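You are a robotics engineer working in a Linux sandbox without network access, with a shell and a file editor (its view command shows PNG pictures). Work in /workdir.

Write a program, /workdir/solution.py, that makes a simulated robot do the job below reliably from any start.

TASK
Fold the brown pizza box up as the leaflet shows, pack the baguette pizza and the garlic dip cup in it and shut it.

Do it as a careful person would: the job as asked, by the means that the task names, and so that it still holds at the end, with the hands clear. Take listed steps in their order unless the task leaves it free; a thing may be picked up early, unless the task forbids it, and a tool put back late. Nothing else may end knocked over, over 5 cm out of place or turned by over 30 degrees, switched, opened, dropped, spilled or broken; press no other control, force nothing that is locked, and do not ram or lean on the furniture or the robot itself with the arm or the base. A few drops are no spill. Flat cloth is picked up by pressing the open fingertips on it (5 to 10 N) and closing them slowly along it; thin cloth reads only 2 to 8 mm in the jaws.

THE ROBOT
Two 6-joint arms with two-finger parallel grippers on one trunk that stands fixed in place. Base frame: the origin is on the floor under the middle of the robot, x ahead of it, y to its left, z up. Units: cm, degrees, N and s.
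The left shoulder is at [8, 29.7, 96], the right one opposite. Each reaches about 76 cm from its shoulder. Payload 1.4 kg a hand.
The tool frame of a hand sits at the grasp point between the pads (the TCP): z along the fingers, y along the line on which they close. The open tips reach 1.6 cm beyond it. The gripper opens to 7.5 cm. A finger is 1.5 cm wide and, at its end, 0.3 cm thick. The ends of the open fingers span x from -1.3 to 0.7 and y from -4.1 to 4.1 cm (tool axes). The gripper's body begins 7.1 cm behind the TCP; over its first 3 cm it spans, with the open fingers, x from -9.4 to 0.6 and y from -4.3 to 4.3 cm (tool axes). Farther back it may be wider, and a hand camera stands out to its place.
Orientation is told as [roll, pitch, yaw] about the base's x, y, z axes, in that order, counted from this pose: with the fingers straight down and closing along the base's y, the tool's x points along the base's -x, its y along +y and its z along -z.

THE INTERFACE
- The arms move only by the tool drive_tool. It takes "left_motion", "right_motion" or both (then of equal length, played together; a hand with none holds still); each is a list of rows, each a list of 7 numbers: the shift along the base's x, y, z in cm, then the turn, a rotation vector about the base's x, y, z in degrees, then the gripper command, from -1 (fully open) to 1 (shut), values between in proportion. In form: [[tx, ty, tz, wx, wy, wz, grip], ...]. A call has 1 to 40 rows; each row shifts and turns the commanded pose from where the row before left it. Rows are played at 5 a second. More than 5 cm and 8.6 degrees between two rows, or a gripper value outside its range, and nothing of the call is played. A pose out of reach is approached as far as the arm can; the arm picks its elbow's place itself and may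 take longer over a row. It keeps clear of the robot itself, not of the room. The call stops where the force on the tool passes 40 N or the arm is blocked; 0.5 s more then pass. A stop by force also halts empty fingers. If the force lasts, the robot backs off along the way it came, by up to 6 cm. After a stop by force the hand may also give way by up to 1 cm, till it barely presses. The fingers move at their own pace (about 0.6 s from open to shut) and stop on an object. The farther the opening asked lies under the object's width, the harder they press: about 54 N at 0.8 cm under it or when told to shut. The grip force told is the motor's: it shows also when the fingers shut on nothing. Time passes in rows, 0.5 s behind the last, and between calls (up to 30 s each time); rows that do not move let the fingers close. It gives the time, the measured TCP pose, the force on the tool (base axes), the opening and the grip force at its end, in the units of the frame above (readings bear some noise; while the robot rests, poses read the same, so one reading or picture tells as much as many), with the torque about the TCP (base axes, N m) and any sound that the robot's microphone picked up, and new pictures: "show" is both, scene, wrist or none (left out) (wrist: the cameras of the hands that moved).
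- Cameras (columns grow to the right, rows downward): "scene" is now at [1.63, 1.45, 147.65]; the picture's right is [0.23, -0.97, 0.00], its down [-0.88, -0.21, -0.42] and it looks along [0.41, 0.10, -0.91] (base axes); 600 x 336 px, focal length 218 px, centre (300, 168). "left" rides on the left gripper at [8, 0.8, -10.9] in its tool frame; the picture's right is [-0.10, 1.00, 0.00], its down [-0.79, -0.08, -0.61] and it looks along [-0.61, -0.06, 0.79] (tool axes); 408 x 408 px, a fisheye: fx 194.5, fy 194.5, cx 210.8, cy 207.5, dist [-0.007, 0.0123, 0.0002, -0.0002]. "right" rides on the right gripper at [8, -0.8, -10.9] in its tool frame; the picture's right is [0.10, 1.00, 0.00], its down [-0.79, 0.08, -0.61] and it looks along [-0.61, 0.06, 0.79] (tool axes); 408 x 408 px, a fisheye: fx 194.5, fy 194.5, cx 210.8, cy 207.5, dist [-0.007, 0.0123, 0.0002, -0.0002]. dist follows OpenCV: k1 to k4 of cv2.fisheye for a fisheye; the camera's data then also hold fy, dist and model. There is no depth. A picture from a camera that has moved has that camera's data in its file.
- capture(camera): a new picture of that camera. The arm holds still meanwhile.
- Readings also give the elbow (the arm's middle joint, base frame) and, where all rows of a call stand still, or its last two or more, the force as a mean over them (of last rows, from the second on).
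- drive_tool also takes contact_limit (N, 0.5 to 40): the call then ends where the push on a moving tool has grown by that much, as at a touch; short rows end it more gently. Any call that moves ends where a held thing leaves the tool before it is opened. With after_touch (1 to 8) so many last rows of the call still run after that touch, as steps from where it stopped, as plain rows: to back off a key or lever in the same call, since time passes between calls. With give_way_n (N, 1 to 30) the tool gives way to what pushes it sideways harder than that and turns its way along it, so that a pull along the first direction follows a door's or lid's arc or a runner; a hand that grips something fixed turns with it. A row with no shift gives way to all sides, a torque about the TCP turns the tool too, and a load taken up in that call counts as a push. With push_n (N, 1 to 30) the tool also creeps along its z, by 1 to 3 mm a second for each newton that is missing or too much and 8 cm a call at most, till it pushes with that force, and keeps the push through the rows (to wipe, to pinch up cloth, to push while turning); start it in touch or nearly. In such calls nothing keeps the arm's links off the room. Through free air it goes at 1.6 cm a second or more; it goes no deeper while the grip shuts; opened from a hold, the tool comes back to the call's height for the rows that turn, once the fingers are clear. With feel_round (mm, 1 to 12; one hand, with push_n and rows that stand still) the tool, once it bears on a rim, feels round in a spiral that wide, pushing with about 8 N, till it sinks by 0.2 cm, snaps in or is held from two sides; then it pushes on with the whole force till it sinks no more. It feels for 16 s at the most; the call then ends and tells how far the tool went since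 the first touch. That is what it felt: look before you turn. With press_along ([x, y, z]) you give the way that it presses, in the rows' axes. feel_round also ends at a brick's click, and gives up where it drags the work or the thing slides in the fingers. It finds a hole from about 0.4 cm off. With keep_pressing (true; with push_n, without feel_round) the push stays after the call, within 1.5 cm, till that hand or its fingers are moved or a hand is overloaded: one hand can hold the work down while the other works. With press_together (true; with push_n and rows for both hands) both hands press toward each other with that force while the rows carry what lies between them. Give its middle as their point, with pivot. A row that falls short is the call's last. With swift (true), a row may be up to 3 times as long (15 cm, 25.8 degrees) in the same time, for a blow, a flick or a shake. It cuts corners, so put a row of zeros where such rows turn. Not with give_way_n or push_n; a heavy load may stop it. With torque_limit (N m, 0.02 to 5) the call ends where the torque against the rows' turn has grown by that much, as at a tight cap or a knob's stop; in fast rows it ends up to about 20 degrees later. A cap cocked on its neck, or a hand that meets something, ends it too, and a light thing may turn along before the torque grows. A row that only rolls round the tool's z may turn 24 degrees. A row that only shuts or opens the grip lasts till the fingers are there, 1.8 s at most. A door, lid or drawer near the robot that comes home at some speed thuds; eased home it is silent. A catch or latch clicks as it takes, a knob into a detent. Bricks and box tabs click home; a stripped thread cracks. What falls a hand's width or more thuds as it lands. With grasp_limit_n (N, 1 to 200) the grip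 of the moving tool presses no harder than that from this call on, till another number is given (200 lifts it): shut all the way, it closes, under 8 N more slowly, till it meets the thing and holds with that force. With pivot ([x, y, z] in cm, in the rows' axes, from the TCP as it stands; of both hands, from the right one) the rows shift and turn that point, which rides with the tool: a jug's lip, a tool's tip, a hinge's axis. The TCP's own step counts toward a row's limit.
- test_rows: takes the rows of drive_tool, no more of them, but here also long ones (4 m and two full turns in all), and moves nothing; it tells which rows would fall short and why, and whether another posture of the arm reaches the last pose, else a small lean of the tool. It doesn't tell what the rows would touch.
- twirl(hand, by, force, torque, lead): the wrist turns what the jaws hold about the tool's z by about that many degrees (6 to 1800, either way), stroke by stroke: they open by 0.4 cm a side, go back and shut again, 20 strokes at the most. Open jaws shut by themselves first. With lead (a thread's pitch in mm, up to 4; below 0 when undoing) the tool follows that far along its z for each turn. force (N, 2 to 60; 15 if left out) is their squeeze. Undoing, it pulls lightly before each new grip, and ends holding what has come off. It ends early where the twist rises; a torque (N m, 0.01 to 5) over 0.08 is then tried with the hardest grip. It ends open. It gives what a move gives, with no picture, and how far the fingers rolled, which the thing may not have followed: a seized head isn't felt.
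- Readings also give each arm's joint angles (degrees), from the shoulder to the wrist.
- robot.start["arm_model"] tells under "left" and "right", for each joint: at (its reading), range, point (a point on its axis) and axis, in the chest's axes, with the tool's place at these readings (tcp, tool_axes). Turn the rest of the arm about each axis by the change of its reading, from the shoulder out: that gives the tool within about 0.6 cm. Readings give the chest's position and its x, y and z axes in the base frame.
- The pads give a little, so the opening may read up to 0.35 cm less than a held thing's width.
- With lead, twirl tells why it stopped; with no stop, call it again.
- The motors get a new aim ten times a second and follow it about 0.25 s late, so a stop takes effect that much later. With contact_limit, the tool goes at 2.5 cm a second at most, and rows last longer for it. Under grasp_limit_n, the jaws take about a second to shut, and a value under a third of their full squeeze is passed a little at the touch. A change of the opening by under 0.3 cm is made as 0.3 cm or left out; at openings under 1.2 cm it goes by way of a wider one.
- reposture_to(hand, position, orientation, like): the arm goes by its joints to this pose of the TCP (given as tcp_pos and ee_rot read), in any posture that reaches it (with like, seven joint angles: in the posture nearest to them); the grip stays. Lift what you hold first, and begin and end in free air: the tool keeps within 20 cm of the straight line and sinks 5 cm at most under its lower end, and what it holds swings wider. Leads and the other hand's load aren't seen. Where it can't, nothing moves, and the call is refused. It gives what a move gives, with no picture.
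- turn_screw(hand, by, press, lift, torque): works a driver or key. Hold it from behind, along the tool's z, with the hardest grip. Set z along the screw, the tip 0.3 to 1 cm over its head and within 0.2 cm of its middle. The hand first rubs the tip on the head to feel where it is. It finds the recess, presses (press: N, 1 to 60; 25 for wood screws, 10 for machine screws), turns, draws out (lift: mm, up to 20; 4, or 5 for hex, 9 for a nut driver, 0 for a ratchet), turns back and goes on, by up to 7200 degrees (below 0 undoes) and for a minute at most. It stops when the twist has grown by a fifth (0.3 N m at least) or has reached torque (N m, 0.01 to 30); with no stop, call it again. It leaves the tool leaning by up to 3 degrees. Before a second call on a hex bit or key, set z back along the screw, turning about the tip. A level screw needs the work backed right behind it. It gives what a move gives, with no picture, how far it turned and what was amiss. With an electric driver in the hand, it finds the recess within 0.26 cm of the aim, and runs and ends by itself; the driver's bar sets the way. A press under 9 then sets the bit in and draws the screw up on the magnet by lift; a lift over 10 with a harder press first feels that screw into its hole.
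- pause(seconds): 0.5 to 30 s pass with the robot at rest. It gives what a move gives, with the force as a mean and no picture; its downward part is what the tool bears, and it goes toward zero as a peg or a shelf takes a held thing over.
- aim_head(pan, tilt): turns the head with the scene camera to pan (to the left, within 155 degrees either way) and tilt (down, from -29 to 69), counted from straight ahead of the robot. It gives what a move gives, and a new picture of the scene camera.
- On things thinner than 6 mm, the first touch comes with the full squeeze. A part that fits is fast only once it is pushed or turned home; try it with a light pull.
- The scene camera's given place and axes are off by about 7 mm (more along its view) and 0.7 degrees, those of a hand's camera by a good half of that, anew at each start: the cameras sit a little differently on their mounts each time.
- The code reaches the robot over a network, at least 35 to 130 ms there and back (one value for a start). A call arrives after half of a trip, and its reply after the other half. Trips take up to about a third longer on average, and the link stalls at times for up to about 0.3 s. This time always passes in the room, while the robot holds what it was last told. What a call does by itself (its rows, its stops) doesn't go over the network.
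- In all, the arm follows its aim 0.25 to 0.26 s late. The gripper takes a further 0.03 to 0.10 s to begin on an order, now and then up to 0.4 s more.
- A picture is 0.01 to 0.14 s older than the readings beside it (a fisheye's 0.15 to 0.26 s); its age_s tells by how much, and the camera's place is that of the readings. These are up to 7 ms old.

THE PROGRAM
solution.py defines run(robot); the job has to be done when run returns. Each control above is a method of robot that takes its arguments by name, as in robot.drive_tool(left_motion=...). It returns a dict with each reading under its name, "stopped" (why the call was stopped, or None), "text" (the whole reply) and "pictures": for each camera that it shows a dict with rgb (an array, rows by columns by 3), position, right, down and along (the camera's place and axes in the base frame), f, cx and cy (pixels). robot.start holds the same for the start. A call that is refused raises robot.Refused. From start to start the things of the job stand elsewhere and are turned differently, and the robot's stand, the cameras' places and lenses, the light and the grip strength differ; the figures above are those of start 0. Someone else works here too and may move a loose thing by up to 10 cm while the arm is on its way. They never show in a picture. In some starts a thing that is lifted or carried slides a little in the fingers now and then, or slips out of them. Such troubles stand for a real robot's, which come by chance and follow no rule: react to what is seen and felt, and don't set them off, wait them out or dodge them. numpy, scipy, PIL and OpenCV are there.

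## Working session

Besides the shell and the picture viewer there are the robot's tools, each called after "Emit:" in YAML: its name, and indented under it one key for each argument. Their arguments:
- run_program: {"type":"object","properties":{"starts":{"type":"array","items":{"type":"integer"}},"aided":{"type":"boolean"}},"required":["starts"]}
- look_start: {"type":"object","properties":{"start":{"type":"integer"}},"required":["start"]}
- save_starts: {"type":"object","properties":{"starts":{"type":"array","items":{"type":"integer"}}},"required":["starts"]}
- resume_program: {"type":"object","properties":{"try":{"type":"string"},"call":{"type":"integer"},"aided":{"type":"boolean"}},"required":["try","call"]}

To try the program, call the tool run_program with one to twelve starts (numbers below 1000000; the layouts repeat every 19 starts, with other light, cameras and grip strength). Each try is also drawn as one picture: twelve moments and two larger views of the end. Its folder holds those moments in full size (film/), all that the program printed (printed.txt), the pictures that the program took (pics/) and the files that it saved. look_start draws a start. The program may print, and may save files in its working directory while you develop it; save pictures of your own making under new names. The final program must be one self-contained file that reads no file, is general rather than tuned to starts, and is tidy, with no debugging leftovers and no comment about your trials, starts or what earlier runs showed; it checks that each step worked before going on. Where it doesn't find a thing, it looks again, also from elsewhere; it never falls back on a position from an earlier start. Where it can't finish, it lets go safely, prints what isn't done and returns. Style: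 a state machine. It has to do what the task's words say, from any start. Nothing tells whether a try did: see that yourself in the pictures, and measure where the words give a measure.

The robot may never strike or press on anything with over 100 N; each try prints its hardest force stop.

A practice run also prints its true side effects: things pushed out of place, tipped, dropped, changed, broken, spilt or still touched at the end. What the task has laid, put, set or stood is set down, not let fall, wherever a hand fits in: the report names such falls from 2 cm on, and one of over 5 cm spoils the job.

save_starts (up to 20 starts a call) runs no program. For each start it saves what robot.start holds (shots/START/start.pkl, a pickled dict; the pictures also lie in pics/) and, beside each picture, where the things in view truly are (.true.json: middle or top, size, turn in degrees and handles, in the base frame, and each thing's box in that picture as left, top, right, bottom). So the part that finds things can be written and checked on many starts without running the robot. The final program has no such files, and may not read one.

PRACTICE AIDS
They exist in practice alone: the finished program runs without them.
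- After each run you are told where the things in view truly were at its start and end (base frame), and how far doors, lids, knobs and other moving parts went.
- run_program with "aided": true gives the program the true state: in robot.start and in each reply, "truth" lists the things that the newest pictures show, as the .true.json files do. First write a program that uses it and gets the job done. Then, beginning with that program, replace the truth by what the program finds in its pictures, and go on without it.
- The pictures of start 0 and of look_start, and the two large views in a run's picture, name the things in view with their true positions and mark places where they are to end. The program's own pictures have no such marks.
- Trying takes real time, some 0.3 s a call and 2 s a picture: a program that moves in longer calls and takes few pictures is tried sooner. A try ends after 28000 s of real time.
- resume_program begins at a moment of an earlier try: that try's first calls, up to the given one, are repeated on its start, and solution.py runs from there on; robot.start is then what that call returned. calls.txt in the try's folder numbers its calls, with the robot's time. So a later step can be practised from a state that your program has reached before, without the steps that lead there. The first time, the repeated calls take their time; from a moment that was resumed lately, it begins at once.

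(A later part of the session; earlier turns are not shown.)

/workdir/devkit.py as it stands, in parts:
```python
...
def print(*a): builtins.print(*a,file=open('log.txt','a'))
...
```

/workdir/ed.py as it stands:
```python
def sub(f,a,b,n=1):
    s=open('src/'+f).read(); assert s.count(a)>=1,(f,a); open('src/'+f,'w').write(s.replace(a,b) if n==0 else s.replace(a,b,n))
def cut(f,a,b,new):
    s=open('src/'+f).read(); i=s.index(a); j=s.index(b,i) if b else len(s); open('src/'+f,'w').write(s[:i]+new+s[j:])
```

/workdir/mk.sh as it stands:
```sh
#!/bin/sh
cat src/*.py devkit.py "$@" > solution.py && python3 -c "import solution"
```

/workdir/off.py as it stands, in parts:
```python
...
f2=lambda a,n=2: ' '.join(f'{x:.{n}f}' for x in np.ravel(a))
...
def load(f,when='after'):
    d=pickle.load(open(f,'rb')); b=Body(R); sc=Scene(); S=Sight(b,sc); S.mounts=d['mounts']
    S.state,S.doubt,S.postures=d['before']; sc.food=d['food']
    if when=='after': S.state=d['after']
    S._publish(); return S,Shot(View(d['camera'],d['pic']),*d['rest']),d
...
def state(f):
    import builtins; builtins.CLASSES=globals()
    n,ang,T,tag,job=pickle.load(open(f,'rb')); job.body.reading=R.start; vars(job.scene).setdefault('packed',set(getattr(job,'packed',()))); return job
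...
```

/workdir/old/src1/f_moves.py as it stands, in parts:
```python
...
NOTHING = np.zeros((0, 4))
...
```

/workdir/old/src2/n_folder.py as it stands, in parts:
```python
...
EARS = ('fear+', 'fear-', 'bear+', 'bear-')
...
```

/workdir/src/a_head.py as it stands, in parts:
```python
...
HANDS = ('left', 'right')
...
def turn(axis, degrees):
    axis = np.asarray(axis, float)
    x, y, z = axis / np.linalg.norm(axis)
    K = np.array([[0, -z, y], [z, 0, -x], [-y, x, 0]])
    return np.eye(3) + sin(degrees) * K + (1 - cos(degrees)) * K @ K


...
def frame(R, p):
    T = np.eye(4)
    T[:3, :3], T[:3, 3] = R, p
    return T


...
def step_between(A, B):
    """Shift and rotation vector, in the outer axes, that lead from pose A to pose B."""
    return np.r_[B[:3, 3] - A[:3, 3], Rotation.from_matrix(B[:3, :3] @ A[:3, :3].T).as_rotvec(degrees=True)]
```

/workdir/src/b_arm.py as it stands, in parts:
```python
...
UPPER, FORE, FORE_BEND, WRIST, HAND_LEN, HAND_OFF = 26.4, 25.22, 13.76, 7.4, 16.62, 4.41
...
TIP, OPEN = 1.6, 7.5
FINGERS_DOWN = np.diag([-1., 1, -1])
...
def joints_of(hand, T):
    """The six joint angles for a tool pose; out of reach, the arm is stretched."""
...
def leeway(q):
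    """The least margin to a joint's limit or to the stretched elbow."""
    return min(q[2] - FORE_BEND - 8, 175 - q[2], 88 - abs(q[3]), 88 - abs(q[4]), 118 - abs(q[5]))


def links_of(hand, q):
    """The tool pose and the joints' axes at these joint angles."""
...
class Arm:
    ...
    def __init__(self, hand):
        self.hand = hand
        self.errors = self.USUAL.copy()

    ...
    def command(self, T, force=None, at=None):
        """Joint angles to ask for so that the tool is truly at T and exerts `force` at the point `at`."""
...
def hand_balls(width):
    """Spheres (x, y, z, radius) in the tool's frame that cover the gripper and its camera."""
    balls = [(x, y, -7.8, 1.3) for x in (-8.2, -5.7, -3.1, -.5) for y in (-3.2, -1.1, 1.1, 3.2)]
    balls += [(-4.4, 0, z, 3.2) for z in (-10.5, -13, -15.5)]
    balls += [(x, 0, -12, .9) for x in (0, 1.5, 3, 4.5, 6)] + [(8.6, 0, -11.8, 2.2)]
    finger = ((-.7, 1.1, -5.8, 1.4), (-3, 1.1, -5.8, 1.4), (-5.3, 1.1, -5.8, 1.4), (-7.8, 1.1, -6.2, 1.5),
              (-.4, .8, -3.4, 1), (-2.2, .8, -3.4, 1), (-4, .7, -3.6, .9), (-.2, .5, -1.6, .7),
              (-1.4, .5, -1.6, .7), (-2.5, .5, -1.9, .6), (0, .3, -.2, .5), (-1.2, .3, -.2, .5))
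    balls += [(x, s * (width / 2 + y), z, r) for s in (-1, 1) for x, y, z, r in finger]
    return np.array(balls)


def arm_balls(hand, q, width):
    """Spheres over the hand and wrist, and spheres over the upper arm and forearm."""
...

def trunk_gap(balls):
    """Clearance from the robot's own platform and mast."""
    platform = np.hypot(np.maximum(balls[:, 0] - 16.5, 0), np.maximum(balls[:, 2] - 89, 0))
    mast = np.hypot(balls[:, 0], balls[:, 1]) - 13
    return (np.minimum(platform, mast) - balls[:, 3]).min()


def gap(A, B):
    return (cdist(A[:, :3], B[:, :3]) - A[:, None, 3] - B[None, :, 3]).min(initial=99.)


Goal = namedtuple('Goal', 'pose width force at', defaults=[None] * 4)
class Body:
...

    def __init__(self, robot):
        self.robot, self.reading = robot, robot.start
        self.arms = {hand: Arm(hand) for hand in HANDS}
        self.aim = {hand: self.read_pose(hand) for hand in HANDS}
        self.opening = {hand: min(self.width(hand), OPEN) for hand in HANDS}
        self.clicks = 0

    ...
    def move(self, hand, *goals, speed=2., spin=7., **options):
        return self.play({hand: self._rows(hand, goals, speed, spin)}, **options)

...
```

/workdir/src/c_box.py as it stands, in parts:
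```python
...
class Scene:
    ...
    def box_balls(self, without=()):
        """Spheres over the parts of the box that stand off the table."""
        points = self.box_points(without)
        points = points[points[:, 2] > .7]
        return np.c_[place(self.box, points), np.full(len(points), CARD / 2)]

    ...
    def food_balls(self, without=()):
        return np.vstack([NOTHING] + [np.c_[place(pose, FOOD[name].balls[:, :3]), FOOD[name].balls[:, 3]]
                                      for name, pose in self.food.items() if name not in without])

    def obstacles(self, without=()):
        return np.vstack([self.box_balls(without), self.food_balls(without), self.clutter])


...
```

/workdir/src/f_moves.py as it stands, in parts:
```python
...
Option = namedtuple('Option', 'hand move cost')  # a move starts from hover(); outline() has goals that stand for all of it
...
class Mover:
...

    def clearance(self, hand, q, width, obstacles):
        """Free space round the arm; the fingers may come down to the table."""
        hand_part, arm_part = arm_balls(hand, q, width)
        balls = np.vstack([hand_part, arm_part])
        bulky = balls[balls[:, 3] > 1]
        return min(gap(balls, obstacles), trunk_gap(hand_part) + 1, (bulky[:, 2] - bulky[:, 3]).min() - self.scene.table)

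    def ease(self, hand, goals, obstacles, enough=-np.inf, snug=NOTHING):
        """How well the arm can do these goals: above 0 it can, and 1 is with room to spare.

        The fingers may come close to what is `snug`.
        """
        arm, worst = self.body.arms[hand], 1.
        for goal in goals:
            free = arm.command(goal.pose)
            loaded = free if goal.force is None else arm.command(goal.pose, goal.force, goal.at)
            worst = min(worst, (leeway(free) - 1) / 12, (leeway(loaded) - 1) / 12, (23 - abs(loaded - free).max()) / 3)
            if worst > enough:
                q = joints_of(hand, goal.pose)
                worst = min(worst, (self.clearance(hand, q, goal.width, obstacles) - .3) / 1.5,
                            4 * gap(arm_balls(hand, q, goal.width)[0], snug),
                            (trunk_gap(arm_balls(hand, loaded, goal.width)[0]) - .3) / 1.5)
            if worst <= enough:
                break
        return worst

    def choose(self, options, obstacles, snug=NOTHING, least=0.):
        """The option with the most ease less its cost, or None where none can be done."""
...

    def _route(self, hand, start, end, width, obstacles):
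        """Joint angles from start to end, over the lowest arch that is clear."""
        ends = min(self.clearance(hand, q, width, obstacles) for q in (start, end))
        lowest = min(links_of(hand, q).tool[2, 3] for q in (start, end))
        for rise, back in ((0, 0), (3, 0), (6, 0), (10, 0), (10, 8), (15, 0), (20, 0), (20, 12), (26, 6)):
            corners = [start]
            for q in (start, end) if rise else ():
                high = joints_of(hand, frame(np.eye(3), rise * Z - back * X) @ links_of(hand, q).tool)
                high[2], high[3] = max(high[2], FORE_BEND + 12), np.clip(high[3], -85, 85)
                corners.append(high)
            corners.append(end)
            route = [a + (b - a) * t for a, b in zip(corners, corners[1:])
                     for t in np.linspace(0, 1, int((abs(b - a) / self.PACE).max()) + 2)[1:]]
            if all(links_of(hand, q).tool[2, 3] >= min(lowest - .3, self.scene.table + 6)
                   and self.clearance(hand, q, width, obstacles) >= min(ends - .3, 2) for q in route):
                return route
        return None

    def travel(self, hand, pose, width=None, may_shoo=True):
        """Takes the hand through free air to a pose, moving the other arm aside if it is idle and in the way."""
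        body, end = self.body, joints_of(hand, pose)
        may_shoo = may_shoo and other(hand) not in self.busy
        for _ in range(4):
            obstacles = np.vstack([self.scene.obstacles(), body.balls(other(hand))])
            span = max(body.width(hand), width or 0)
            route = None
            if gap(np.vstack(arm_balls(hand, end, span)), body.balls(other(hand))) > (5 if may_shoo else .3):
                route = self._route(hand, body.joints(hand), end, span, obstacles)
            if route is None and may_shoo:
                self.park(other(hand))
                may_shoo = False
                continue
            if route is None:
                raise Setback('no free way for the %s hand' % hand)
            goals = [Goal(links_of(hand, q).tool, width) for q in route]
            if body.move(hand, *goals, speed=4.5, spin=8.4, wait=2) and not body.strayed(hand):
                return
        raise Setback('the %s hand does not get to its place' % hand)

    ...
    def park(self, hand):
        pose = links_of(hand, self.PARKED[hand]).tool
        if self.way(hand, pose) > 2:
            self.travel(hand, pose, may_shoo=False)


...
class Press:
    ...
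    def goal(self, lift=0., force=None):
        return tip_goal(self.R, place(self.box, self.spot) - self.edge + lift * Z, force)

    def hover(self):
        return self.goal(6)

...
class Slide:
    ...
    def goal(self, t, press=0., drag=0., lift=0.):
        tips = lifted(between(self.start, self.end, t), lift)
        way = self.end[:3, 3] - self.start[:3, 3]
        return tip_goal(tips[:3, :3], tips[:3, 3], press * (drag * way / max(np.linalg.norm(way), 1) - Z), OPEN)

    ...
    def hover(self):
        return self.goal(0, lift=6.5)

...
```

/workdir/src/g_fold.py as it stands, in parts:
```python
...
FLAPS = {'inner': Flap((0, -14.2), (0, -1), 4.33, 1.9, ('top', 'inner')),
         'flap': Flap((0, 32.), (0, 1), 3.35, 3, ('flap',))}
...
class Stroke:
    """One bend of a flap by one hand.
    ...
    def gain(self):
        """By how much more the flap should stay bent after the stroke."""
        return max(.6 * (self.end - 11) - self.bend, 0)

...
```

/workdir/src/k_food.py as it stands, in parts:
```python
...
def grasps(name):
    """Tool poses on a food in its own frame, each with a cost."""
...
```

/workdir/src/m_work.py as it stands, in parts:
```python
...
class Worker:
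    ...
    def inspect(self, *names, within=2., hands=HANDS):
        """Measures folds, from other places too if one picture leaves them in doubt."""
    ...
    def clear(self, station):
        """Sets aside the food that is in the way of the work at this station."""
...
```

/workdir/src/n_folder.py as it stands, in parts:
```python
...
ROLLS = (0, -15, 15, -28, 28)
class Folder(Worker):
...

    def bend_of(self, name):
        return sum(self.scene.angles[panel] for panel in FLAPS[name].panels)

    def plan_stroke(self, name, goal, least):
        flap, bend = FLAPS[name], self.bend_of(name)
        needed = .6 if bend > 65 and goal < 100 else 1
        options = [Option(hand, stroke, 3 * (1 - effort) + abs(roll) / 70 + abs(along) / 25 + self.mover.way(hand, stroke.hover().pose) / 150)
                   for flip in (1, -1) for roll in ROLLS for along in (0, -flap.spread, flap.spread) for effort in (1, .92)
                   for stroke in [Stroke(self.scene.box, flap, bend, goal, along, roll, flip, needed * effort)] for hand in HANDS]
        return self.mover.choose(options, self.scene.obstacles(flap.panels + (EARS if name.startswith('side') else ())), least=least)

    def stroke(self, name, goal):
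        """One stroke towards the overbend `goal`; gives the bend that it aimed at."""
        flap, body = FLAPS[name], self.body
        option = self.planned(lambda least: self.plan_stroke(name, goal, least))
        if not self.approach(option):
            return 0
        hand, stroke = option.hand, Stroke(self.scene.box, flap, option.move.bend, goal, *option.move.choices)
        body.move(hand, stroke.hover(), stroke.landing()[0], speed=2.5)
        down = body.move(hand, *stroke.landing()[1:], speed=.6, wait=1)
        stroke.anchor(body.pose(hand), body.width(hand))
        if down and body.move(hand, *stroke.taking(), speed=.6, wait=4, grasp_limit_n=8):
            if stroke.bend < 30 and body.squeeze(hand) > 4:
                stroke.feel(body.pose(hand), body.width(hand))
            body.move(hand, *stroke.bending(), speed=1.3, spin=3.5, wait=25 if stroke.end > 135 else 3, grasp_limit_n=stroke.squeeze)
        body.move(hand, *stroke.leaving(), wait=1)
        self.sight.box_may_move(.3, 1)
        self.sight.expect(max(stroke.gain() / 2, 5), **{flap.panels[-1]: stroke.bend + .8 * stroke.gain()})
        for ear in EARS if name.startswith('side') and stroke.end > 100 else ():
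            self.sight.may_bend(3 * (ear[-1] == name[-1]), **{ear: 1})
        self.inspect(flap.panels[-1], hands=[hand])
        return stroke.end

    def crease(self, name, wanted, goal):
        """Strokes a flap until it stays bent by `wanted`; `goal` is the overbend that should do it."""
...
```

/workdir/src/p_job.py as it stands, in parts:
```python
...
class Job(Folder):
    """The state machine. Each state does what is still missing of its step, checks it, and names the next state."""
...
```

```bash
cd /workdir && for s in 12 9 1 2 14 4; do echo == $s; grep -A3 "STROKE.* end 30 " runs/066_start$s/log.txt | grep -v "see\|^--\|moved\|===" | tr '\n' ' ' | sed 's/STROKE/\n/g; s/ t[0-9]* from//g; s/end 30//g; s/  */ /g; s/-> #[0-9]*/->/g; s/\.0 / /g' | head -14 | cut -c1-100; echo; done; grep -n "cup" runs/066_start4/log.txt | head -3; grep -h -B2 "#375 \|#141 box" runs/066_start14/log.txt | cut -c1-120
```

```text
== 12

 #74 -0 0 0 1 1 inset 0.82 z -0.24 skew -0 felt 0.89 -> side+=9 
 #84 9 end 60 0 0 1 1 inset 2.15 z -0.27 skew 0 
 #150 -0 0 0 -1 1 inset 1.27 z -0.04 skew -1.2 felt 1.34 -> side-=9 
 #337 0 0 0 1 1 inset 1.19 z -0.28 skew -0.8 felt 0.91 -> 
 #347 2 0 0 1 1 inset 1.32 z -0.28 skew -0.8 felt 1.04 -> 
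 #357 2 0 0 1 1 inset 0.96 z -0.31 skew -0.3 felt 0.81 -> 
 #367 2 0 0 1 1 inset 1.03 z -0.34 skew -0.4 felt 0.79 -> 
 #377 2 0 0 1 1 inset 1.13 z -0.28 skew -0.7 felt 0.64 -> 
 #387 3 0 0 1 1 inset 1.17 z -0.25 skew -0.9 felt 0.49 -> wing+=6 
 #397 9 end 60 0 0 -1 1 inset 2.39 z -0.30 skew -0.6 
 #446 0 0 0 1 1 inset 0.89 z -0.23 skew -0.8 felt 1.13 -> wing-=8 
 #456 4 0 0 1 1 inset 0.97 z -0.22 skew -1 felt 1.14 -> wing-=12 
 #496 -0 0 0 1 1 inset 1.11 z -0.36 skew -0.4 felt 1.47 -> flap=7 

== 9

 #52 -0 0 0 1 1 inset 0.92 z -0.25 skew -0.5 felt 0.75 -> side+=9 
 #62 8 end 60 0 0 1 1 inset 2.17 z -0.35 skew -0.3 
 #126 -0 0 0 -1 1 inset 0.98 z -0.16 skew -0.1 felt 1.01 -> side-=9 
 #329 0 0 0 -1 1 inset 0.66 z -0.37 skew -0.3 felt 0.58 -> wing+=5 
 #339 7 end 60 0 0 -1 1 inset 2.19 z -0.31 skew -0.6 
 #393 0 0 0 1 1 inset 1.29 z -0.14 skew -0.2 felt 1.30 -> 
 #405 -3 3 0 -1 1 inset 1.33 z -0.09 skew -0.8 felt 1.18 -> wing-=5 
 #415 2 0 0 1 1 inset 1.23 z -0.17 skew -0 felt 1.33 -> wing-=8 
 #425 6 end 60 -3 -15 -1 1 inset 2.43 z -0.11 skew 0.6 
 #455 -0 0 0 1 1 inset 1.08 z -0.48 skew -0.1 felt 1.19 -> flap=8 

== 1

 #72 -0 0 0 1 1 inset 0.92 z -0.08 skew -0.5 felt 0.49 -> side+=10 
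 #82 8 end 60 0 0 1 1 inset 2.17 z -0.06 skew -0.5 
 #144 -0 0 0 -1 1 inset 1.25 z -0.04 skew -0.6 felt 1.29 -> side-=8 
 #339 0 0 0 1 1 inset 1.09 z -0.09 skew -0.9 felt 0.81 -> wing+=7 
 #349 8 end 60 0 0 -1 1 inset 2.37 z -0.08 skew -0.9 
 #385 0 0 0 1 1 inset 0.97 z -0.03 skew -0.4 felt 1.09 -> 
 #395 -4 0 0 -1 1 inset 0.65 z -0.10 skew -0.2 felt 0.85 -> wing-=12 
 #435 -0 0 0 1 1 inset 0.97 z -0.23 skew -0.3 felt 1.44 -> flap=7 
 #447 4 0 0 1 1 inset 1.03 z -0.28 skew -0.3 felt 1.94 -> 

== 2

 #73 -0 0 0 1 1 inset 1.25 z -0.00 skew -0.1 felt 1.50 -> 
 #83 -1 0 0 1 1 inset 1.26 z -0.03 skew 0.1 felt 1.68 -> side+=2 
 #93 1 0 0 1 1 inset 1.31 z -0.04 skew 0 felt 1.76 -> side+=9 
 #104 8 end 60 0 0 1 1 inset 2.29 z -0.06 skew -0.4 
 #166 -0 0 0 -1 1 inset 0.88 z 0.03 skew 0.2 felt 0.91 -> side-=9 
 #372 0 0 0 1 1 inset 0.85 z -0.10 skew -0.4 felt 0.45 -> wing+=5 
 #382 6 end 60 0 0 -1 1 inset 2.26 z -0.15 skew -0.1 
 #431 0 0 -15 -1 1 inset 1.06 z 0.13 skew 0.4 felt 1.04 -> 
 #443 1 0 -15 -1 1 inset 1.01 z 0.14 skew 0.5 felt 0.93 -> 
 #455 1 0 -15 -1 1 inset 0.98 z 0.15 skew 0.6 felt 0.86 -> 
 #467 1 0 -15 -1 1 inset 1.04 z 0.16 skew 0.3 felt 0.86 -> 
 #479 1 0 -15 -1 1 inset 1.02 z 0.17 skew 0.1 felt 0.93 -> 
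 #491 1 0 -15 -1 1 inset 1.05 z 0.22 skew 0 felt 0.93 -> 

== 14

 #44 -0 0 0 1 1 inset 1.04 z -0.32 skew -0.5 felt 0.82 -> side+=9 
 #54 8 end 60 0 0 1 1 inset 2.33 z -0.35 skew -0 
 #118 -0 0 0 -1 1 inset 0.79 z -0.16 skew 0.3 felt 0.85 -> side-=10 
 #313 0 0 0 1 1 inset 0.86 z -0.21 skew -1 felt 0.22 -> wing+=6 
 #323 8 end 60 0 0 -1 1 inset 2.35 z -0.29 skew -0.3 
 #371 0 0 0 1 1 inset 0.75 z -0.06 skew -0.2 felt 0.63 -> wing-=9 #375 ! left hand out of reach, app
 #418 -0 0 0 1 1 inset 1.14 z -0.28 skew -0.5 felt 1.93 -> flap=5 
 #430 2 0 0 1 1 inset 1.20 z -0.29 skew -0.5 felt 1.71 -> 
 #442 4 0 0 1 1 inset 1.05 z -0.34 skew -0.3 felt 1.44 -> 
 #454 5 end 60 0 0 1 1 inset 2.42 z -0.37 skew -0.1 

== 4

 #55 -0 -3.5 0 1 1 inset 1.07 z 0.18 skew -0.4 felt 0.82 -> side+=9 
 #65 8 end 60 3.5 0 -1 1 inset 2.43 z 0.10 skew -0.3 
 #109 -0 0 0 -1 1 inset 0.93 z 0.02 skew 0.1 felt 1.18 -> side-=8 
 #316 0 0 0 -1 1 inset 1.22 z -0.03 skew -0.2 felt 1.47 -> wing+=9 
 #326 10 end 60 0 0 -1 1 inset 2.56 z -0.09 skew -0.1 
 #365 0 0 0 1 1 inset 0.89 z 0.08 skew 0.2 felt 0.78 -> wing-=8 
 #375 3 0 0 1 1 inset 0.73 z 0.05 skew 0.2 felt 1.13 -> wing-=10 
 #425 -0 0 0 1 1 inset 0.87 z -0.13 skew -0.2 felt 1.56 -> flap=7 
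 #437 4 0 0 1 1 inset 0.78 z -0.08 skew -0 felt 0.76 -> flap=8 

175:  #523 food cup  67.1 1.8 0.0 true 67.2 2.0 75.4 -168.0 0.0
176:pack: no way to carry the cup
180:  #530 food cup  67.3 2.1 0.0 true 67.2 2.0 75.4 -168.0 0.0
STROKE #138 t327 from 23 end 110 -3.5 0.0 1.0 1.0 inset 2.46 z -0.03 skew 0.0
  felt 2.54
  #141 box moved 0.7 0.1 -1.0
--
  felt 0.63
  -> #374 wing-=9
  #375 ! left hand out of reach, approached as far as the arm can: row 8 (row 8: the arm would meet the robot's body; s
```

```bash
cd /workdir && cat > x.py <<'EOF'
def run(robot):
    job=Job(robot); body=job.body; rng=np.random.default_rng(1); out=[]
    job.scene.box=frame(np.eye(3),[45,15,74])
    job.mover.park('right')
    hand='left'; now=body.aim[hand]
    while len(out)<260:
        R=turn(turn(Z,rng.uniform(0,360))@X,rng.uniform(0,55))@turn(Z,rng.uniform(-150,150))@FINGERS_DOWN
        T=frame(R,[42,rng.uniform(5,55),rng.choice([rng.uniform(72,80),rng.uniform(78,98)])])
        poses=[frame(R,T[:3,3]-X*k*1.) for k in range(30)]
        gaps=[trunk_gap(arm_balls(hand,joints_of(hand,P),7.5)[0]) for P in poses]
        n=next((k for k,g in enumerate(gaps) if g<-2),29)
        first=next((k for k,g in enumerate(gaps) if g<9),None)
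        if first is None or first==0 or min(leeway(joints_of(hand,P)) for P in poses[first:n+1])<3: continue
        q0,q1=joints_of(hand,now),joints_of(hand,poses[first])
        way=[links_of(hand,q0+(q1-q0)*t).tool for t in np.linspace(0,1,9)[1:]]+poses[first+1:n+1]
        rows=[[*map(float,step_between(a,b)),-1] for a,b in zip([now]+way,way)]
        try: text=robot.test_rows(left_motion=rows)['text']
        except robot.Refused as e: text='REF '+str(e)
        out.append((way,text))
    pickle.dump(out,open('probe.pkl','wb'))
EOF
./mk.sh x.py
```

```text
(no output)
```

Emit:
run_program:
  starts: [0]

```text
start 0: the program ran to its end; ended at 24 s after 261 calls; force stops 0; side effects: none; picture: runs/067_start0/film.png
truly, at the start (base frame, cm): brown pizza box middle [40.0, 25.4, 74.1], turned -15.0 degrees; baguette pizza middle [43.1, -3.2, 75.3], turned -5.0 degrees; brown pizza box inside top [40.0, 25.6, 74.3], turned -15.0 degrees; garlic dip cup middle [61.0, 14.1, 75.4], turned 53.0 degrees; brown pizza box left side middle [29.2, 28.3, 74.1], turned to 0.0 degrees (shut 90.0, open 0.0); brown pizza box left front ear middle [26.1, 16.8, 74.1], turned to -0.0 degrees (shut 90.0, open 0.0); brown pizza box left back ear middle [32.2, 39.6, 74.1], turned to 0.0 degrees (shut 90.0, open 0.0); brown pizza box front wall middle [37.0, 14.1, 74.1], turned to -0.0 degrees (shut 90.0, open 0.0); brown pizza box wall top middle [36.3, 11.7, 74.1], turned to 0.0 degrees (shut 90.0, open 0.0); brown pizza box back wall middle [43.0, 36.7, 74.1], turned to -0.0 degrees (shut 90.0, open 0.0); brown pizza box inner wall middle [35.7, 9.3, 74.1], turned to 0.0 degrees (shut 90.0, open 0.0); brown pizza box right side middle [50.8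, 22.5, 74.1], turned to 0.0 degrees (shut 90.0, open 0.0); brown pizza box right front ear middle [47.7, 11.0, 74.1], turned to -0.0 degrees (shut 90.0, open 0.0); brown pizza box left lid wing middle [36.1, 50.5, 74.1], turned to 0.0 degrees (shut 90.0, open 0.0); brown pizza box right back ear middle [53.8, 33.8, 74.1], turned to 0.0 degrees (shut 90.0, open 0.0); brown pizza box lid middle [45.9, 47.6, 74.1], turned to 0.0 degrees (shut 90.0, open 0.0)
truly, at the end (base frame, cm): brown pizza box middle [40.0, 25.4, 74.1], turned -15.0 degrees; baguette pizza middle [43.1, -3.2, 75.3], turned -5.0 degrees; brown pizza box inside top [40.0, 25.6, 74.3], turned -15.0 degrees; garlic dip cup middle [61.0, 14.1, 75.4], turned 53.0 degrees; brown pizza box left side middle [29.2, 28.3, 74.1], turned to 0.0 degrees (shut 90.0, open 0.0); brown pizza box left front ear middle [26.1, 16.8, 74.1], turned to -0.0 degrees (shut 90.0, open 0.0); brown pizza box left back ear middle [32.2, 39.6, 74.1], turned to 0.0 degrees (shut 90.0, open 0.0); brown pizza box front wall middle [37.0, 14.1, 74.1], turned to -0.0 degrees (shut 90.0, open 0.0); brown pizza box wall top middle [36.3, 11.7, 74.1], turned to 0.0 degrees (shut 90.0, open 0.0); brown pizza box back wall middle [43.0, 36.7, 74.1], turned to -0.0 degrees (shut 90.0, open 0.0); brown pizza box inner wall middle [35.7, 9.3, 74.1], turned to 0.0 degrees (shut 90.0, open 0.0); brown pizza box right side middle [50.8, 22.5, 74.1], turned to 0.0 degrees (shut 90.0, open 0.0); brown pizza box right front ear middle [47.7, 11.0, 74.1], turned to -0.0 degrees (shut 90.0, open 0.0); brown pizza box left lid wing middle [36.1, 50.5, 74.1], turned to 0.0 degrees (shut 90.0, open 0.0); brown pizza box right back ear middle [53.8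, 33.8, 74.1], turned to 0.0 degrees (shut 90.0, open 0.0); brown pizza box lid middle [45.9, 47.6, 74.1], turned to 0.0 degrees (shut 90.0, open 0.0)
truly, parts that move: brown pizza box left side turns from 90 (shut) to 0 (open) degrees: 0 at the start, 0 to 0 on the way, 0 at the end; brown pizza box left front ear turns from 90 (shut) to 0 (open) degrees: -0 at the start, -0 to -0 on the way, -0 at the end; brown pizza box left back ear turns from 90 (shut) to 0 (open) degrees: 0 at the start, 0 to 0 on the way, 0 at the end; brown pizza box front wall turns from 90 (shut) to 0 (open) degrees: -0 at the start, -0 to -0 on the way, -0 at the end; brown pizza box wall top turns from 90 (shut) to 0 (open) degrees: 0 at the start, 0 to 0 on the way, 0 at the end; brown pizza box back wall turns from 90 (shut) to 0 (open) degrees: -0 at the start, -0 to -0 on the way, -0 at the end; brown pizza box inner wall turns from 90 (shut) to 0 (open) degrees: 0 at the start, 0 to 0 on the way, 0 at the end; brown pizza box right side turns from 90 (shut) to 0 (open) degrees: 0 at the start, 0 to 0 on the way, 0 at the end
```

```bash
cd /workdir && python3 -c "
import pickle
o=pickle.load(open('runs/067_start0/probe.pkl','rb'))
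for w,t in o[:4]: print(len(w),t[:330].replace(chr(10),' / '))
"
```

```text
33 left hand would fall short: row 27, 28, 29, 30, 31, 32, 33 (row 27: the arm would meet the robot's body; short by 0.7 cm and 0.0 degrees; no clear posture reaches the last pose from here)
19 every row is in reach
25 left hand would fall short: row 24, 25 (row 24: the arm would meet the robot's body; short by 0.5 cm and 0.0 degrees; no clear posture reaches the last pose from here)
19 left hand would fall short: row 17, 18, 19 (row 17: the arm would meet the robot's body; short by 0.8 cm and 0.0 degrees; no clear posture reaches the last pose from here; it does with the tool turned by [-14.0, 5.0, -2.0] degrees about the base axes)
```

```bash
cd /workdir && cat > t.py <<'EOF'
exec(open('off.py').read())
import re
o=pickle.load(open('runs/067_start0/probe.pkl','rb')); B=[];free=[]
for w,t in o:
    m=re.search(r"\(row (\d+): (.*?); short by ([\d.]+)",t)
    if not m: free+=w[8:]; continue
    k=int(m[1])-1
    if 'body' not in m[2] or k<8: continue
    free+=w[8:k]; T=w[k].copy(); T[0,3]+=float(m[3]); B.append(T)
print(len(B),len(free))
def parts(T):
    b=arm_balls('left',joints_of('left',T),7.5)[0]
    g=np.hypot(np.maximum(b[:,0]-16.5,0),np.maximum(b[:,2]-89,0))-b[:,3]; k=g.argmin(); return g[k],k,b[k]
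rows=sorted([(parts(T)[1],parts(T)[0],parts(T)[2][2]) for T in B])
hb=hand_balls(7.5); print(len(hb))
for k in sorted({r[0] for r in rows}):
    print(k,f2(hb[k],1) if k<len(hb) else 'wrist',' '.join(f'{g:.1f}@{z:.0f}' for kk,g,z in rows if kk==k)[:260])
pickle.dump((B,free),open('/tmp/probe.pkl','wb'))
EOF
python3 t.py
```

```text
175 2870
49
12 -0.5 -3.2 -7.8 1.3 -0.6@88 -0.5@89
23 6.0 0.0 -12.0 0.9 -0.3@90
24 8.6 0.0 -11.8 2.2 -2.1@83 -2.1@89 -1.9@89 -1.8@87 -1.8@86 -1.6@78 -1.5@86 -1.4@86 -1.4@86 -1.3@87 -1.3@86 -1.3@90 -1.3@90 -1.2@82 -1.2@90 -1.2@85 -1.1@85 -0.9@84 -0.9@76 -0.9@82 -0.9@90 -0.9@87 -0.9@84 -0.8@85 -0.8@86 -0.8@81 -0.7@85 -0.7@80 -0.6@84 -0.6@85 -0.6@91 -0.6@86 -0.6
25 -0.7 -4.8 -5.8 1.4 -1.0@89 -1.0@89 -0.9@89 -0.1@87 0.0@86 0.1@87 0.1@82 0.1@80 0.2@81 0.2@85 0.4@80 0.5@83 1.1@86 3.1@91
28 -7.8 -4.8 -6.2 1.5 -1.5@88 -1.2@78 -0.6@76 -0.2@79 -0.1@90 -0.0@82 -0.0@81 0.0@82 0.0@86 0.1@80 0.2@85 0.3@81 0.4@83 0.4@83 0.4@81 0.4@85 0.4@83 0.5@83 0.5@83 0.5@82
29 -0.4 -4.5 -3.4 1.0 -1.0@88 5.7@92
30 -2.2 -4.5 -3.4 1.0 -1.0@89 -0.7@89
32 -0.2 -4.2 -1.6 0.7 -0.7@89
35 0.0 -4.0 -0.2 0.5 -0.5@77 -0.5@77 -0.5@78 -0.5@78 -0.5@88 -0.5@76 -0.4@79 -0.2@79 -0.0@78 0.0@90 0.0@89 0.2@76 0.2@90 0.5@81 0.5@80 0.7@81 1.0@83 1.4@91 1.8@91
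36 -1.2 -4.0 -0.2 0.5 -0.5@89 -0.5@77 -0.3@78 0.0@90 0.2@84 0.6@81 0.6@84 0.6@82
37 -0.7 4.8 -5.8 1.4 -1.4@86 -1.1@89 -1.0@88 -0.8@88 -0.7@90 -0.2@88 0.0@86 0.2@80 0.2@84 0.3@79
39 -5.3 4.8 -5.8 1.4 -1.4@88
40 -7.8 4.8 -6.2 1.5 -1.5@72 -1.5@82 -1.5@86 -0.9@79 -0.9@87 0.0@81 0.0@82 0.1@82 0.2@79 0.4@83 0.4@83
44 -0.2 4.2 -1.6 0.7 -0.7@77 -0.7@89 0.0@88
47 0.0 4.0 -0.2 0.5 -0.5@74 -0.5@77 -0.5@89 -0.2@89 -0.1@88 0.3@84 0.3@85 0.4@87 0.5@83 0.5@83 0.6@84 0.8@90 0.9@90 1.6@87 7.3@96
48 -1.2 4.0 -0.2 0.5 -0.3@79 0.5@90 0.6@90 0.7@90 2.0@92 6.6@96
49 wrist -0.6@91
50 wrist -1.9@91
53 wrist -1.7@90 -1.3@88 -1.0@89 -0.3@91
```

```bash
cd /workdir && cat > t.py <<'EOF'
exec(open('off.py').read())
B,free=pickle.load(open('/tmp/probe.pkl','rb'))
def info(T):
    q=joints_of('left',T); hp,ap=arm_balls('left',q,7.5); return trunk_gap(hp),gap(hp[:49],ap[:6]),q,hp
for T in B:
    g,s,q,hp=info(T)
    if g>.9: print(f'{g:.1f} self {s:.1f}',f2(T[:3,3],0),'cam',f2(hp[24,:3],0),'q',f2(q,0))
s=np.array([info(T)[1] for T in free]); print(np.percentile(s,[0,.3,1,3]))
g=np.array([info(T)[0] for T in B]); print(np.percentile(g,[50,75,90,95]))
# the refused travel of start 14
fs=sorted(glob.glob('runs/066_start14/shot_03[6-9]*.pkl')); print([f[-8:-4] for f in fs])
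EOF
python3 t.py; sed -n '/#374 wing/,/STROKE/p' runs/066_start14/log.txt | cut -c1-230; grep -B3 -A7 "#557 \|#581 " runs/066_start2/log.txt | cut -c1-200 | head -30
```

```text
1.6 self -0.5 20 33 86 cam 14 29 99 q 5 -0 136 57 9 -11
6.6 self 0.7 16 33 96 cam 12 26 109 q 39 -30 131 80 -7 -26
2.0 self 0.5 17 21 93 cam 12 19 106 q 5 -29 145 67 -23 -50
3.1 self -0.6 25 28 92 cam 13 27 100 q -47 0 138 56 53 -5
1.4 self 0.7 19 24 92 cam 21 37 98 q -8 -41 146 66 -28 97
1.1 self -0.6 20 27 81 cam 13 31 93 q -16 -0 150 32 2 10
1.0 self 6.2 19 41 82 cam 21 41 97 q 14 37 120 64 19 24
1.8 self 0.6 17 25 90 cam 22 36 98 q -17 -18 139 74 -21 88
5.7 self -0.6 23 34 92 cam 13 28 101 q -19 -8 135 58 36 -11
1.1 self 0.5 25 40 89 cam 14 30 92 q -7 -16 151 29 49 -15
7.3 self -0.8 21 39 96 cam 11 31 102 q 18 -37 137 56 15 -9
[-1.2228544  -0.13827985  0.5426403   1.59972165]
[-0.29574104  0.24998195  0.60012713  1.06132394]
['0366', '0369', '0381', '0383', '0386', '0393', '0396']
  -> #374 wing-=9
  #375 ! left hand out of reach, approached as far as the arm can: row 8 (row 8: the arm would meet the robot's body; s
  #376 ! left hand out of reach, approached as far as the arm can: row 1 (row 1: the arm would meet the robot's body; s
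  #377 ! left hand out of reach, approached as far as the arm can: row 1 (row 1: the arm would meet the robot's body; s
  #378 ! left hand out of reach, approached as far as the arm can: row 1 (row 1: the arm would meet the robot's body; s
crease_lid: the left hand does not get to its place
=== crease_lid at #381 t=940 #381 
  #383 see l ok 345 0.97 -0.5 0.0 -0.1 0.6 wing-=6/9~1
  #386 see l ok 124 1.02 -0.6 0.0 -0.0 0.6 wing+=87/90~1
STROKE #388 t954 from 6 end 60 0.0 0.0 -1.0 0.9 inset 2.41 z -0.15 skew -0.3
  felt 0.52
  -> #554 
  #556 see l ok 172 0.88 0.1 -0.4 -0.1 -0.5 wing-=5/0~3
  #557 ! left hand out of reach, approached as far as the arm can: row 3 (row 3: the arm would meet the robot's body; s
  #558 ! left hand out of reach, approached as far as the arm can: row 1 (row 1: the arm would meet the robot's body; s
  #559 ! left hand out of reach, approached as far as the arm can: row 1 (row 1: the arm would meet the robot's body; s
  #560 ! left hand out of reach, approached as far as the arm can: row 1 (row 1: the arm would meet the robot's body; s
crease_lid: the left hand does not get to its place
  #563 see s ok 326 1.00 0.2 -0.5 -0.1 -0.7 wing-=3/0~2
=== crease_lid at #563 t=1340 #563 
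  #566 see l ok 163 0.98 0.2 -0.5 -0.1 -0.7 
--
  -> #571 wing+=92
STROKE #578 t1378 from 2 end 30 0.0 -15.0 -1.0 1.0 inset 0.85 z 0.24 skew 0.3
  felt 1.00
  #581 ! stopped in row 8 (left hand): the arm was blocked (hand on something outside); the commanded pose is now the m
  -> #581 
  #583 see l ok 150 0.97 0.1 -0.5 -0.1 -0.5 wing-=9/0~5
  #584 ! left hand out of reach, approached as far as the arm can: row 3 (row 3: the arm would meet the robot's body; s
  #585 ! left hand out of reach, approached as far as the arm can: row 1 (row 1: the arm would meet the robot's body; s
  #586 ! left hand out of reach, approached as far as the arm can: row 1 (row 1: the arm would meet the robot's body; s
  #587 ! left hand out of reach, approached as far as the arm can: row 1 (row 1: the arm would meet the robot's body; s
crease_lid: the left hand does not get to its place
  #588 ! left hand out of reach, approached as far as the arm can: row 1 (row 1: the arm would meet the robot's body; s
```

```bash
cd /workdir && cat > t.py <<'EOF'
exec(open('ed.py').read())
cut('b_arm.py','def trunk_gap(balls):','def gap(','''def body_gap(hand, q, width):
    """How far the hand is from the zone that the robot keeps free round its platform, mast and upper arm."""
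    balls, arm = arm_balls(hand, q, width)
    platform = np.hypot(np.maximum(balls[:, 0] - 16.5, 0), np.maximum(balls[:, 2] - 89, 0))
    mast = np.hypot(balls[:, 0], balls[:, 1]) - 13
    return min((np.minimum(platform, mast) - balls[:, 3]).min(), gap(balls[:-5], arm[:6])) - .9


''')
sub('b_arm.py','(0, .3, -.2, .5), (-1.2, .3, -.2, .5))','(0, .3, -.2, .5), (-1.2, .3, -.2, .5), (0, .15, 1.1, .4))')
cut('f_moves.py','    def clearance(self','    def ease(','''    def clearance(self, hand, q, width, obstacles):
        """Free space round the arm; the fingers may come down to the table."""
        balls = np.vstack(arm_balls(hand, q, width))
        bulky = balls[balls[:, 3] > 1]
        return min(gap(balls, obstacles), (bulky[:, 2] - bulky[:, 3]).min() - self.scene.table)

''')
sub('f_moves.py','''                            4 * gap(arm_balls(hand, q, goal.width)[0], snug),
                            (trunk_gap(arm_balls(hand, loaded, goal.width)[0]) - .3) / 1.5)
''','''                            4 * gap(arm_balls(hand, q, goal.width)[0], snug),
                            body_gap(hand, free, goal.width) / 1.5, body_gap(hand, loaded, goal.width) / 1.5)
''')
cut('f_moves.py','    def _route(','    def travel(','''    def _arches(self, hand, start, end):
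        """Routes of joint angles from start to end, the lowest first."""
        for rise, out in ((0, 0), (3, 0), (6, 0), (4, 5), (10, 0), (10, 8), (10, -8), (15, 0), (20, 0), (20, -12), (26, -6)):
            corners = [start]
            for q in (start, end) if rise else ():
                high = joints_of(hand, frame(np.eye(3), rise * Z + out * X) @ links_of(hand, q).tool)
                high[2], high[3] = max(high[2], FORE_BEND + 12), np.clip(high[3], -85, 85)
                corners.append(high)
            corners.append(end)
            yield [a + (b - a) * t for a, b in zip(corners, corners[1:])
                   for t in np.linspace(0, 1, int((abs(b - a) / self.PACE).max()) + 2)[1:]]

    def _route(self, hand, start, end, width, obstacles, wary):
        """The poses of the lowest arch that is clear. It may be as tight as its ends only near them, if that can be had."""
        def margins(q):
            pose = links_of(hand, q).tool
            return np.array([self.clearance(hand, q, width, obstacles), pose[2, 3] - self.scene.table,
                             body_gap(hand, self.body.arms[hand].command(pose), width)])

        ends = [(links_of(hand, q).tool[:3, 3], margins(q) - .3) for q in (start, end)]
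        for growth in (.4, .1, 0):
            for route in self._arches(hand, start, end):
                poses = [links_of(hand, q).tool for q in route]
                needs = [np.min([(3, 6, .5 + wary)] + [tight + growth * np.linalg.norm(pose[:3, 3] - at) for at, tight in ends], 0)
                         for pose in poses]
                if all((margins(q) >= need).all() for q, need in zip(route, needs)):
                    return poses
        return None

''')
sub('f_moves.py','        for _ in range(4):\n            obstacles','        for attempt in range(4):\n            obstacles')
sub('f_moves.py','end, span, obstacles)','end, span, obstacles, attempt)')
sub('f_moves.py','''            goals = [Goal(links_of(hand, q).tool, width) for q in route]
            if body.move(hand, *goals, speed''','''            if body.move(hand, *[Goal(step, width) for step in route], speed''')
# strokes: no roll on a flat single flap, and other choices after a miss
cut('n_folder.py','    def plan_stroke(','    def stroke(','''    def plan_stroke(self, name, goal, least):
        flap, bend = FLAPS[name], self.bend_of(name)
        needed = .6 if bend > 65 and goal < 100 else 1
        rolls = ROLLS[:1] if bend < 4.5 and len(flap.panels) == 1 else ROLLS  # only a level fingertip catches a flat edge
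        strokes = [(Stroke(self.scene.box, flap, bend, goal, along, roll, flip, needed * effort), 3 * (1 - effort) + abs(roll) / 70 + abs(along) / 25)
                   for flip in (1, -1) for roll in rolls for along in (0, -flap.spread, flap.spread) for effort in (1, .92)]
        options = [Option(hand, stroke, cost + self.mover.way(hand, stroke.hover().pose) / 150 + .4 * self.misses[name, hand, stroke.choices[:3]])
                   for stroke, cost in strokes for hand in HANDS]
        return self.mover.choose(options, self.scene.obstacles(flap.panels + (EARS if name.startswith('side') else ())), least=least)

''')
sub('n_folder.py','''        self.inspect(flap.panels[-1], hands=[hand])
        return stroke.end
''','''        self.inspect(flap.panels[-1], hands=[hand])
        self.misses[name, hand, stroke.choices[:3]] += self.bend_of(name) < stroke.bend + .3 * stroke.gain()
        return stroke.end
''')
sub('n_folder.py','''    def bend_of(self''','''    def __init__(self, robot):
        super().__init__(robot)
        self.misses = Counter()  # strokes that left their flap as it was

    def bend_of(self''')
exec(open('off.py').read())
last=None
for f in sorted(glob.glob('runs/066_start4/shot_*.pkl')):
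    t=pickle.load(open(f,'rb'))['T'].get('garlic dip cup')
    if t and t['centre']!=last: print(f[-8:-4],t['centre'],t['yaw']); last=t['centre']
job=state('runs/066_start4/state_526.pkl'); sc=job.scene; name='cup'; start=sc.food[name]; snug=np.vstack([sc.box_balls(),sc.food_balls([name])])
r=sorted(((job.mover.ease(h,[Goal(start@g,OPEN)],ob,-9,snug),h,i,len(ob)) for ob in (sc.clutter,NOTHING) for h in HANDS for i,(g,c) in enumerate(grasps(name))),reverse=True)
print([x for x in r if x[3]][:3],[x for x in r if not x[3]][:3]); c=sc.clutter; print(f2(c[np.argsort(np.linalg.norm(c[:,:3]-start[:3,3],axis=1))[:4]],0))
EOF
python3 t.py
```

```text
0004 [59.2, -0.3, 75.4] -167.0
0171 [67.2, 2.0, 75.4] -168.0
[(np.float64(-0.7504906512971172), 'left', 176, 231), (np.float64(-0.7505607587134895), 'left', 191, 231), (np.float64(-0.7506989946517272), 'left', 192, 231)] [(np.float64(-0.7504906512971172), 'left', 176, 0), (np.float64(-0.7505607587134895), 'left', 191, 0), (np.float64(-0.7506989946517272), 'left', 192, 0)]
67 10 76 2 70 10 76 2 65 11 76 2 69 10 79 2
```

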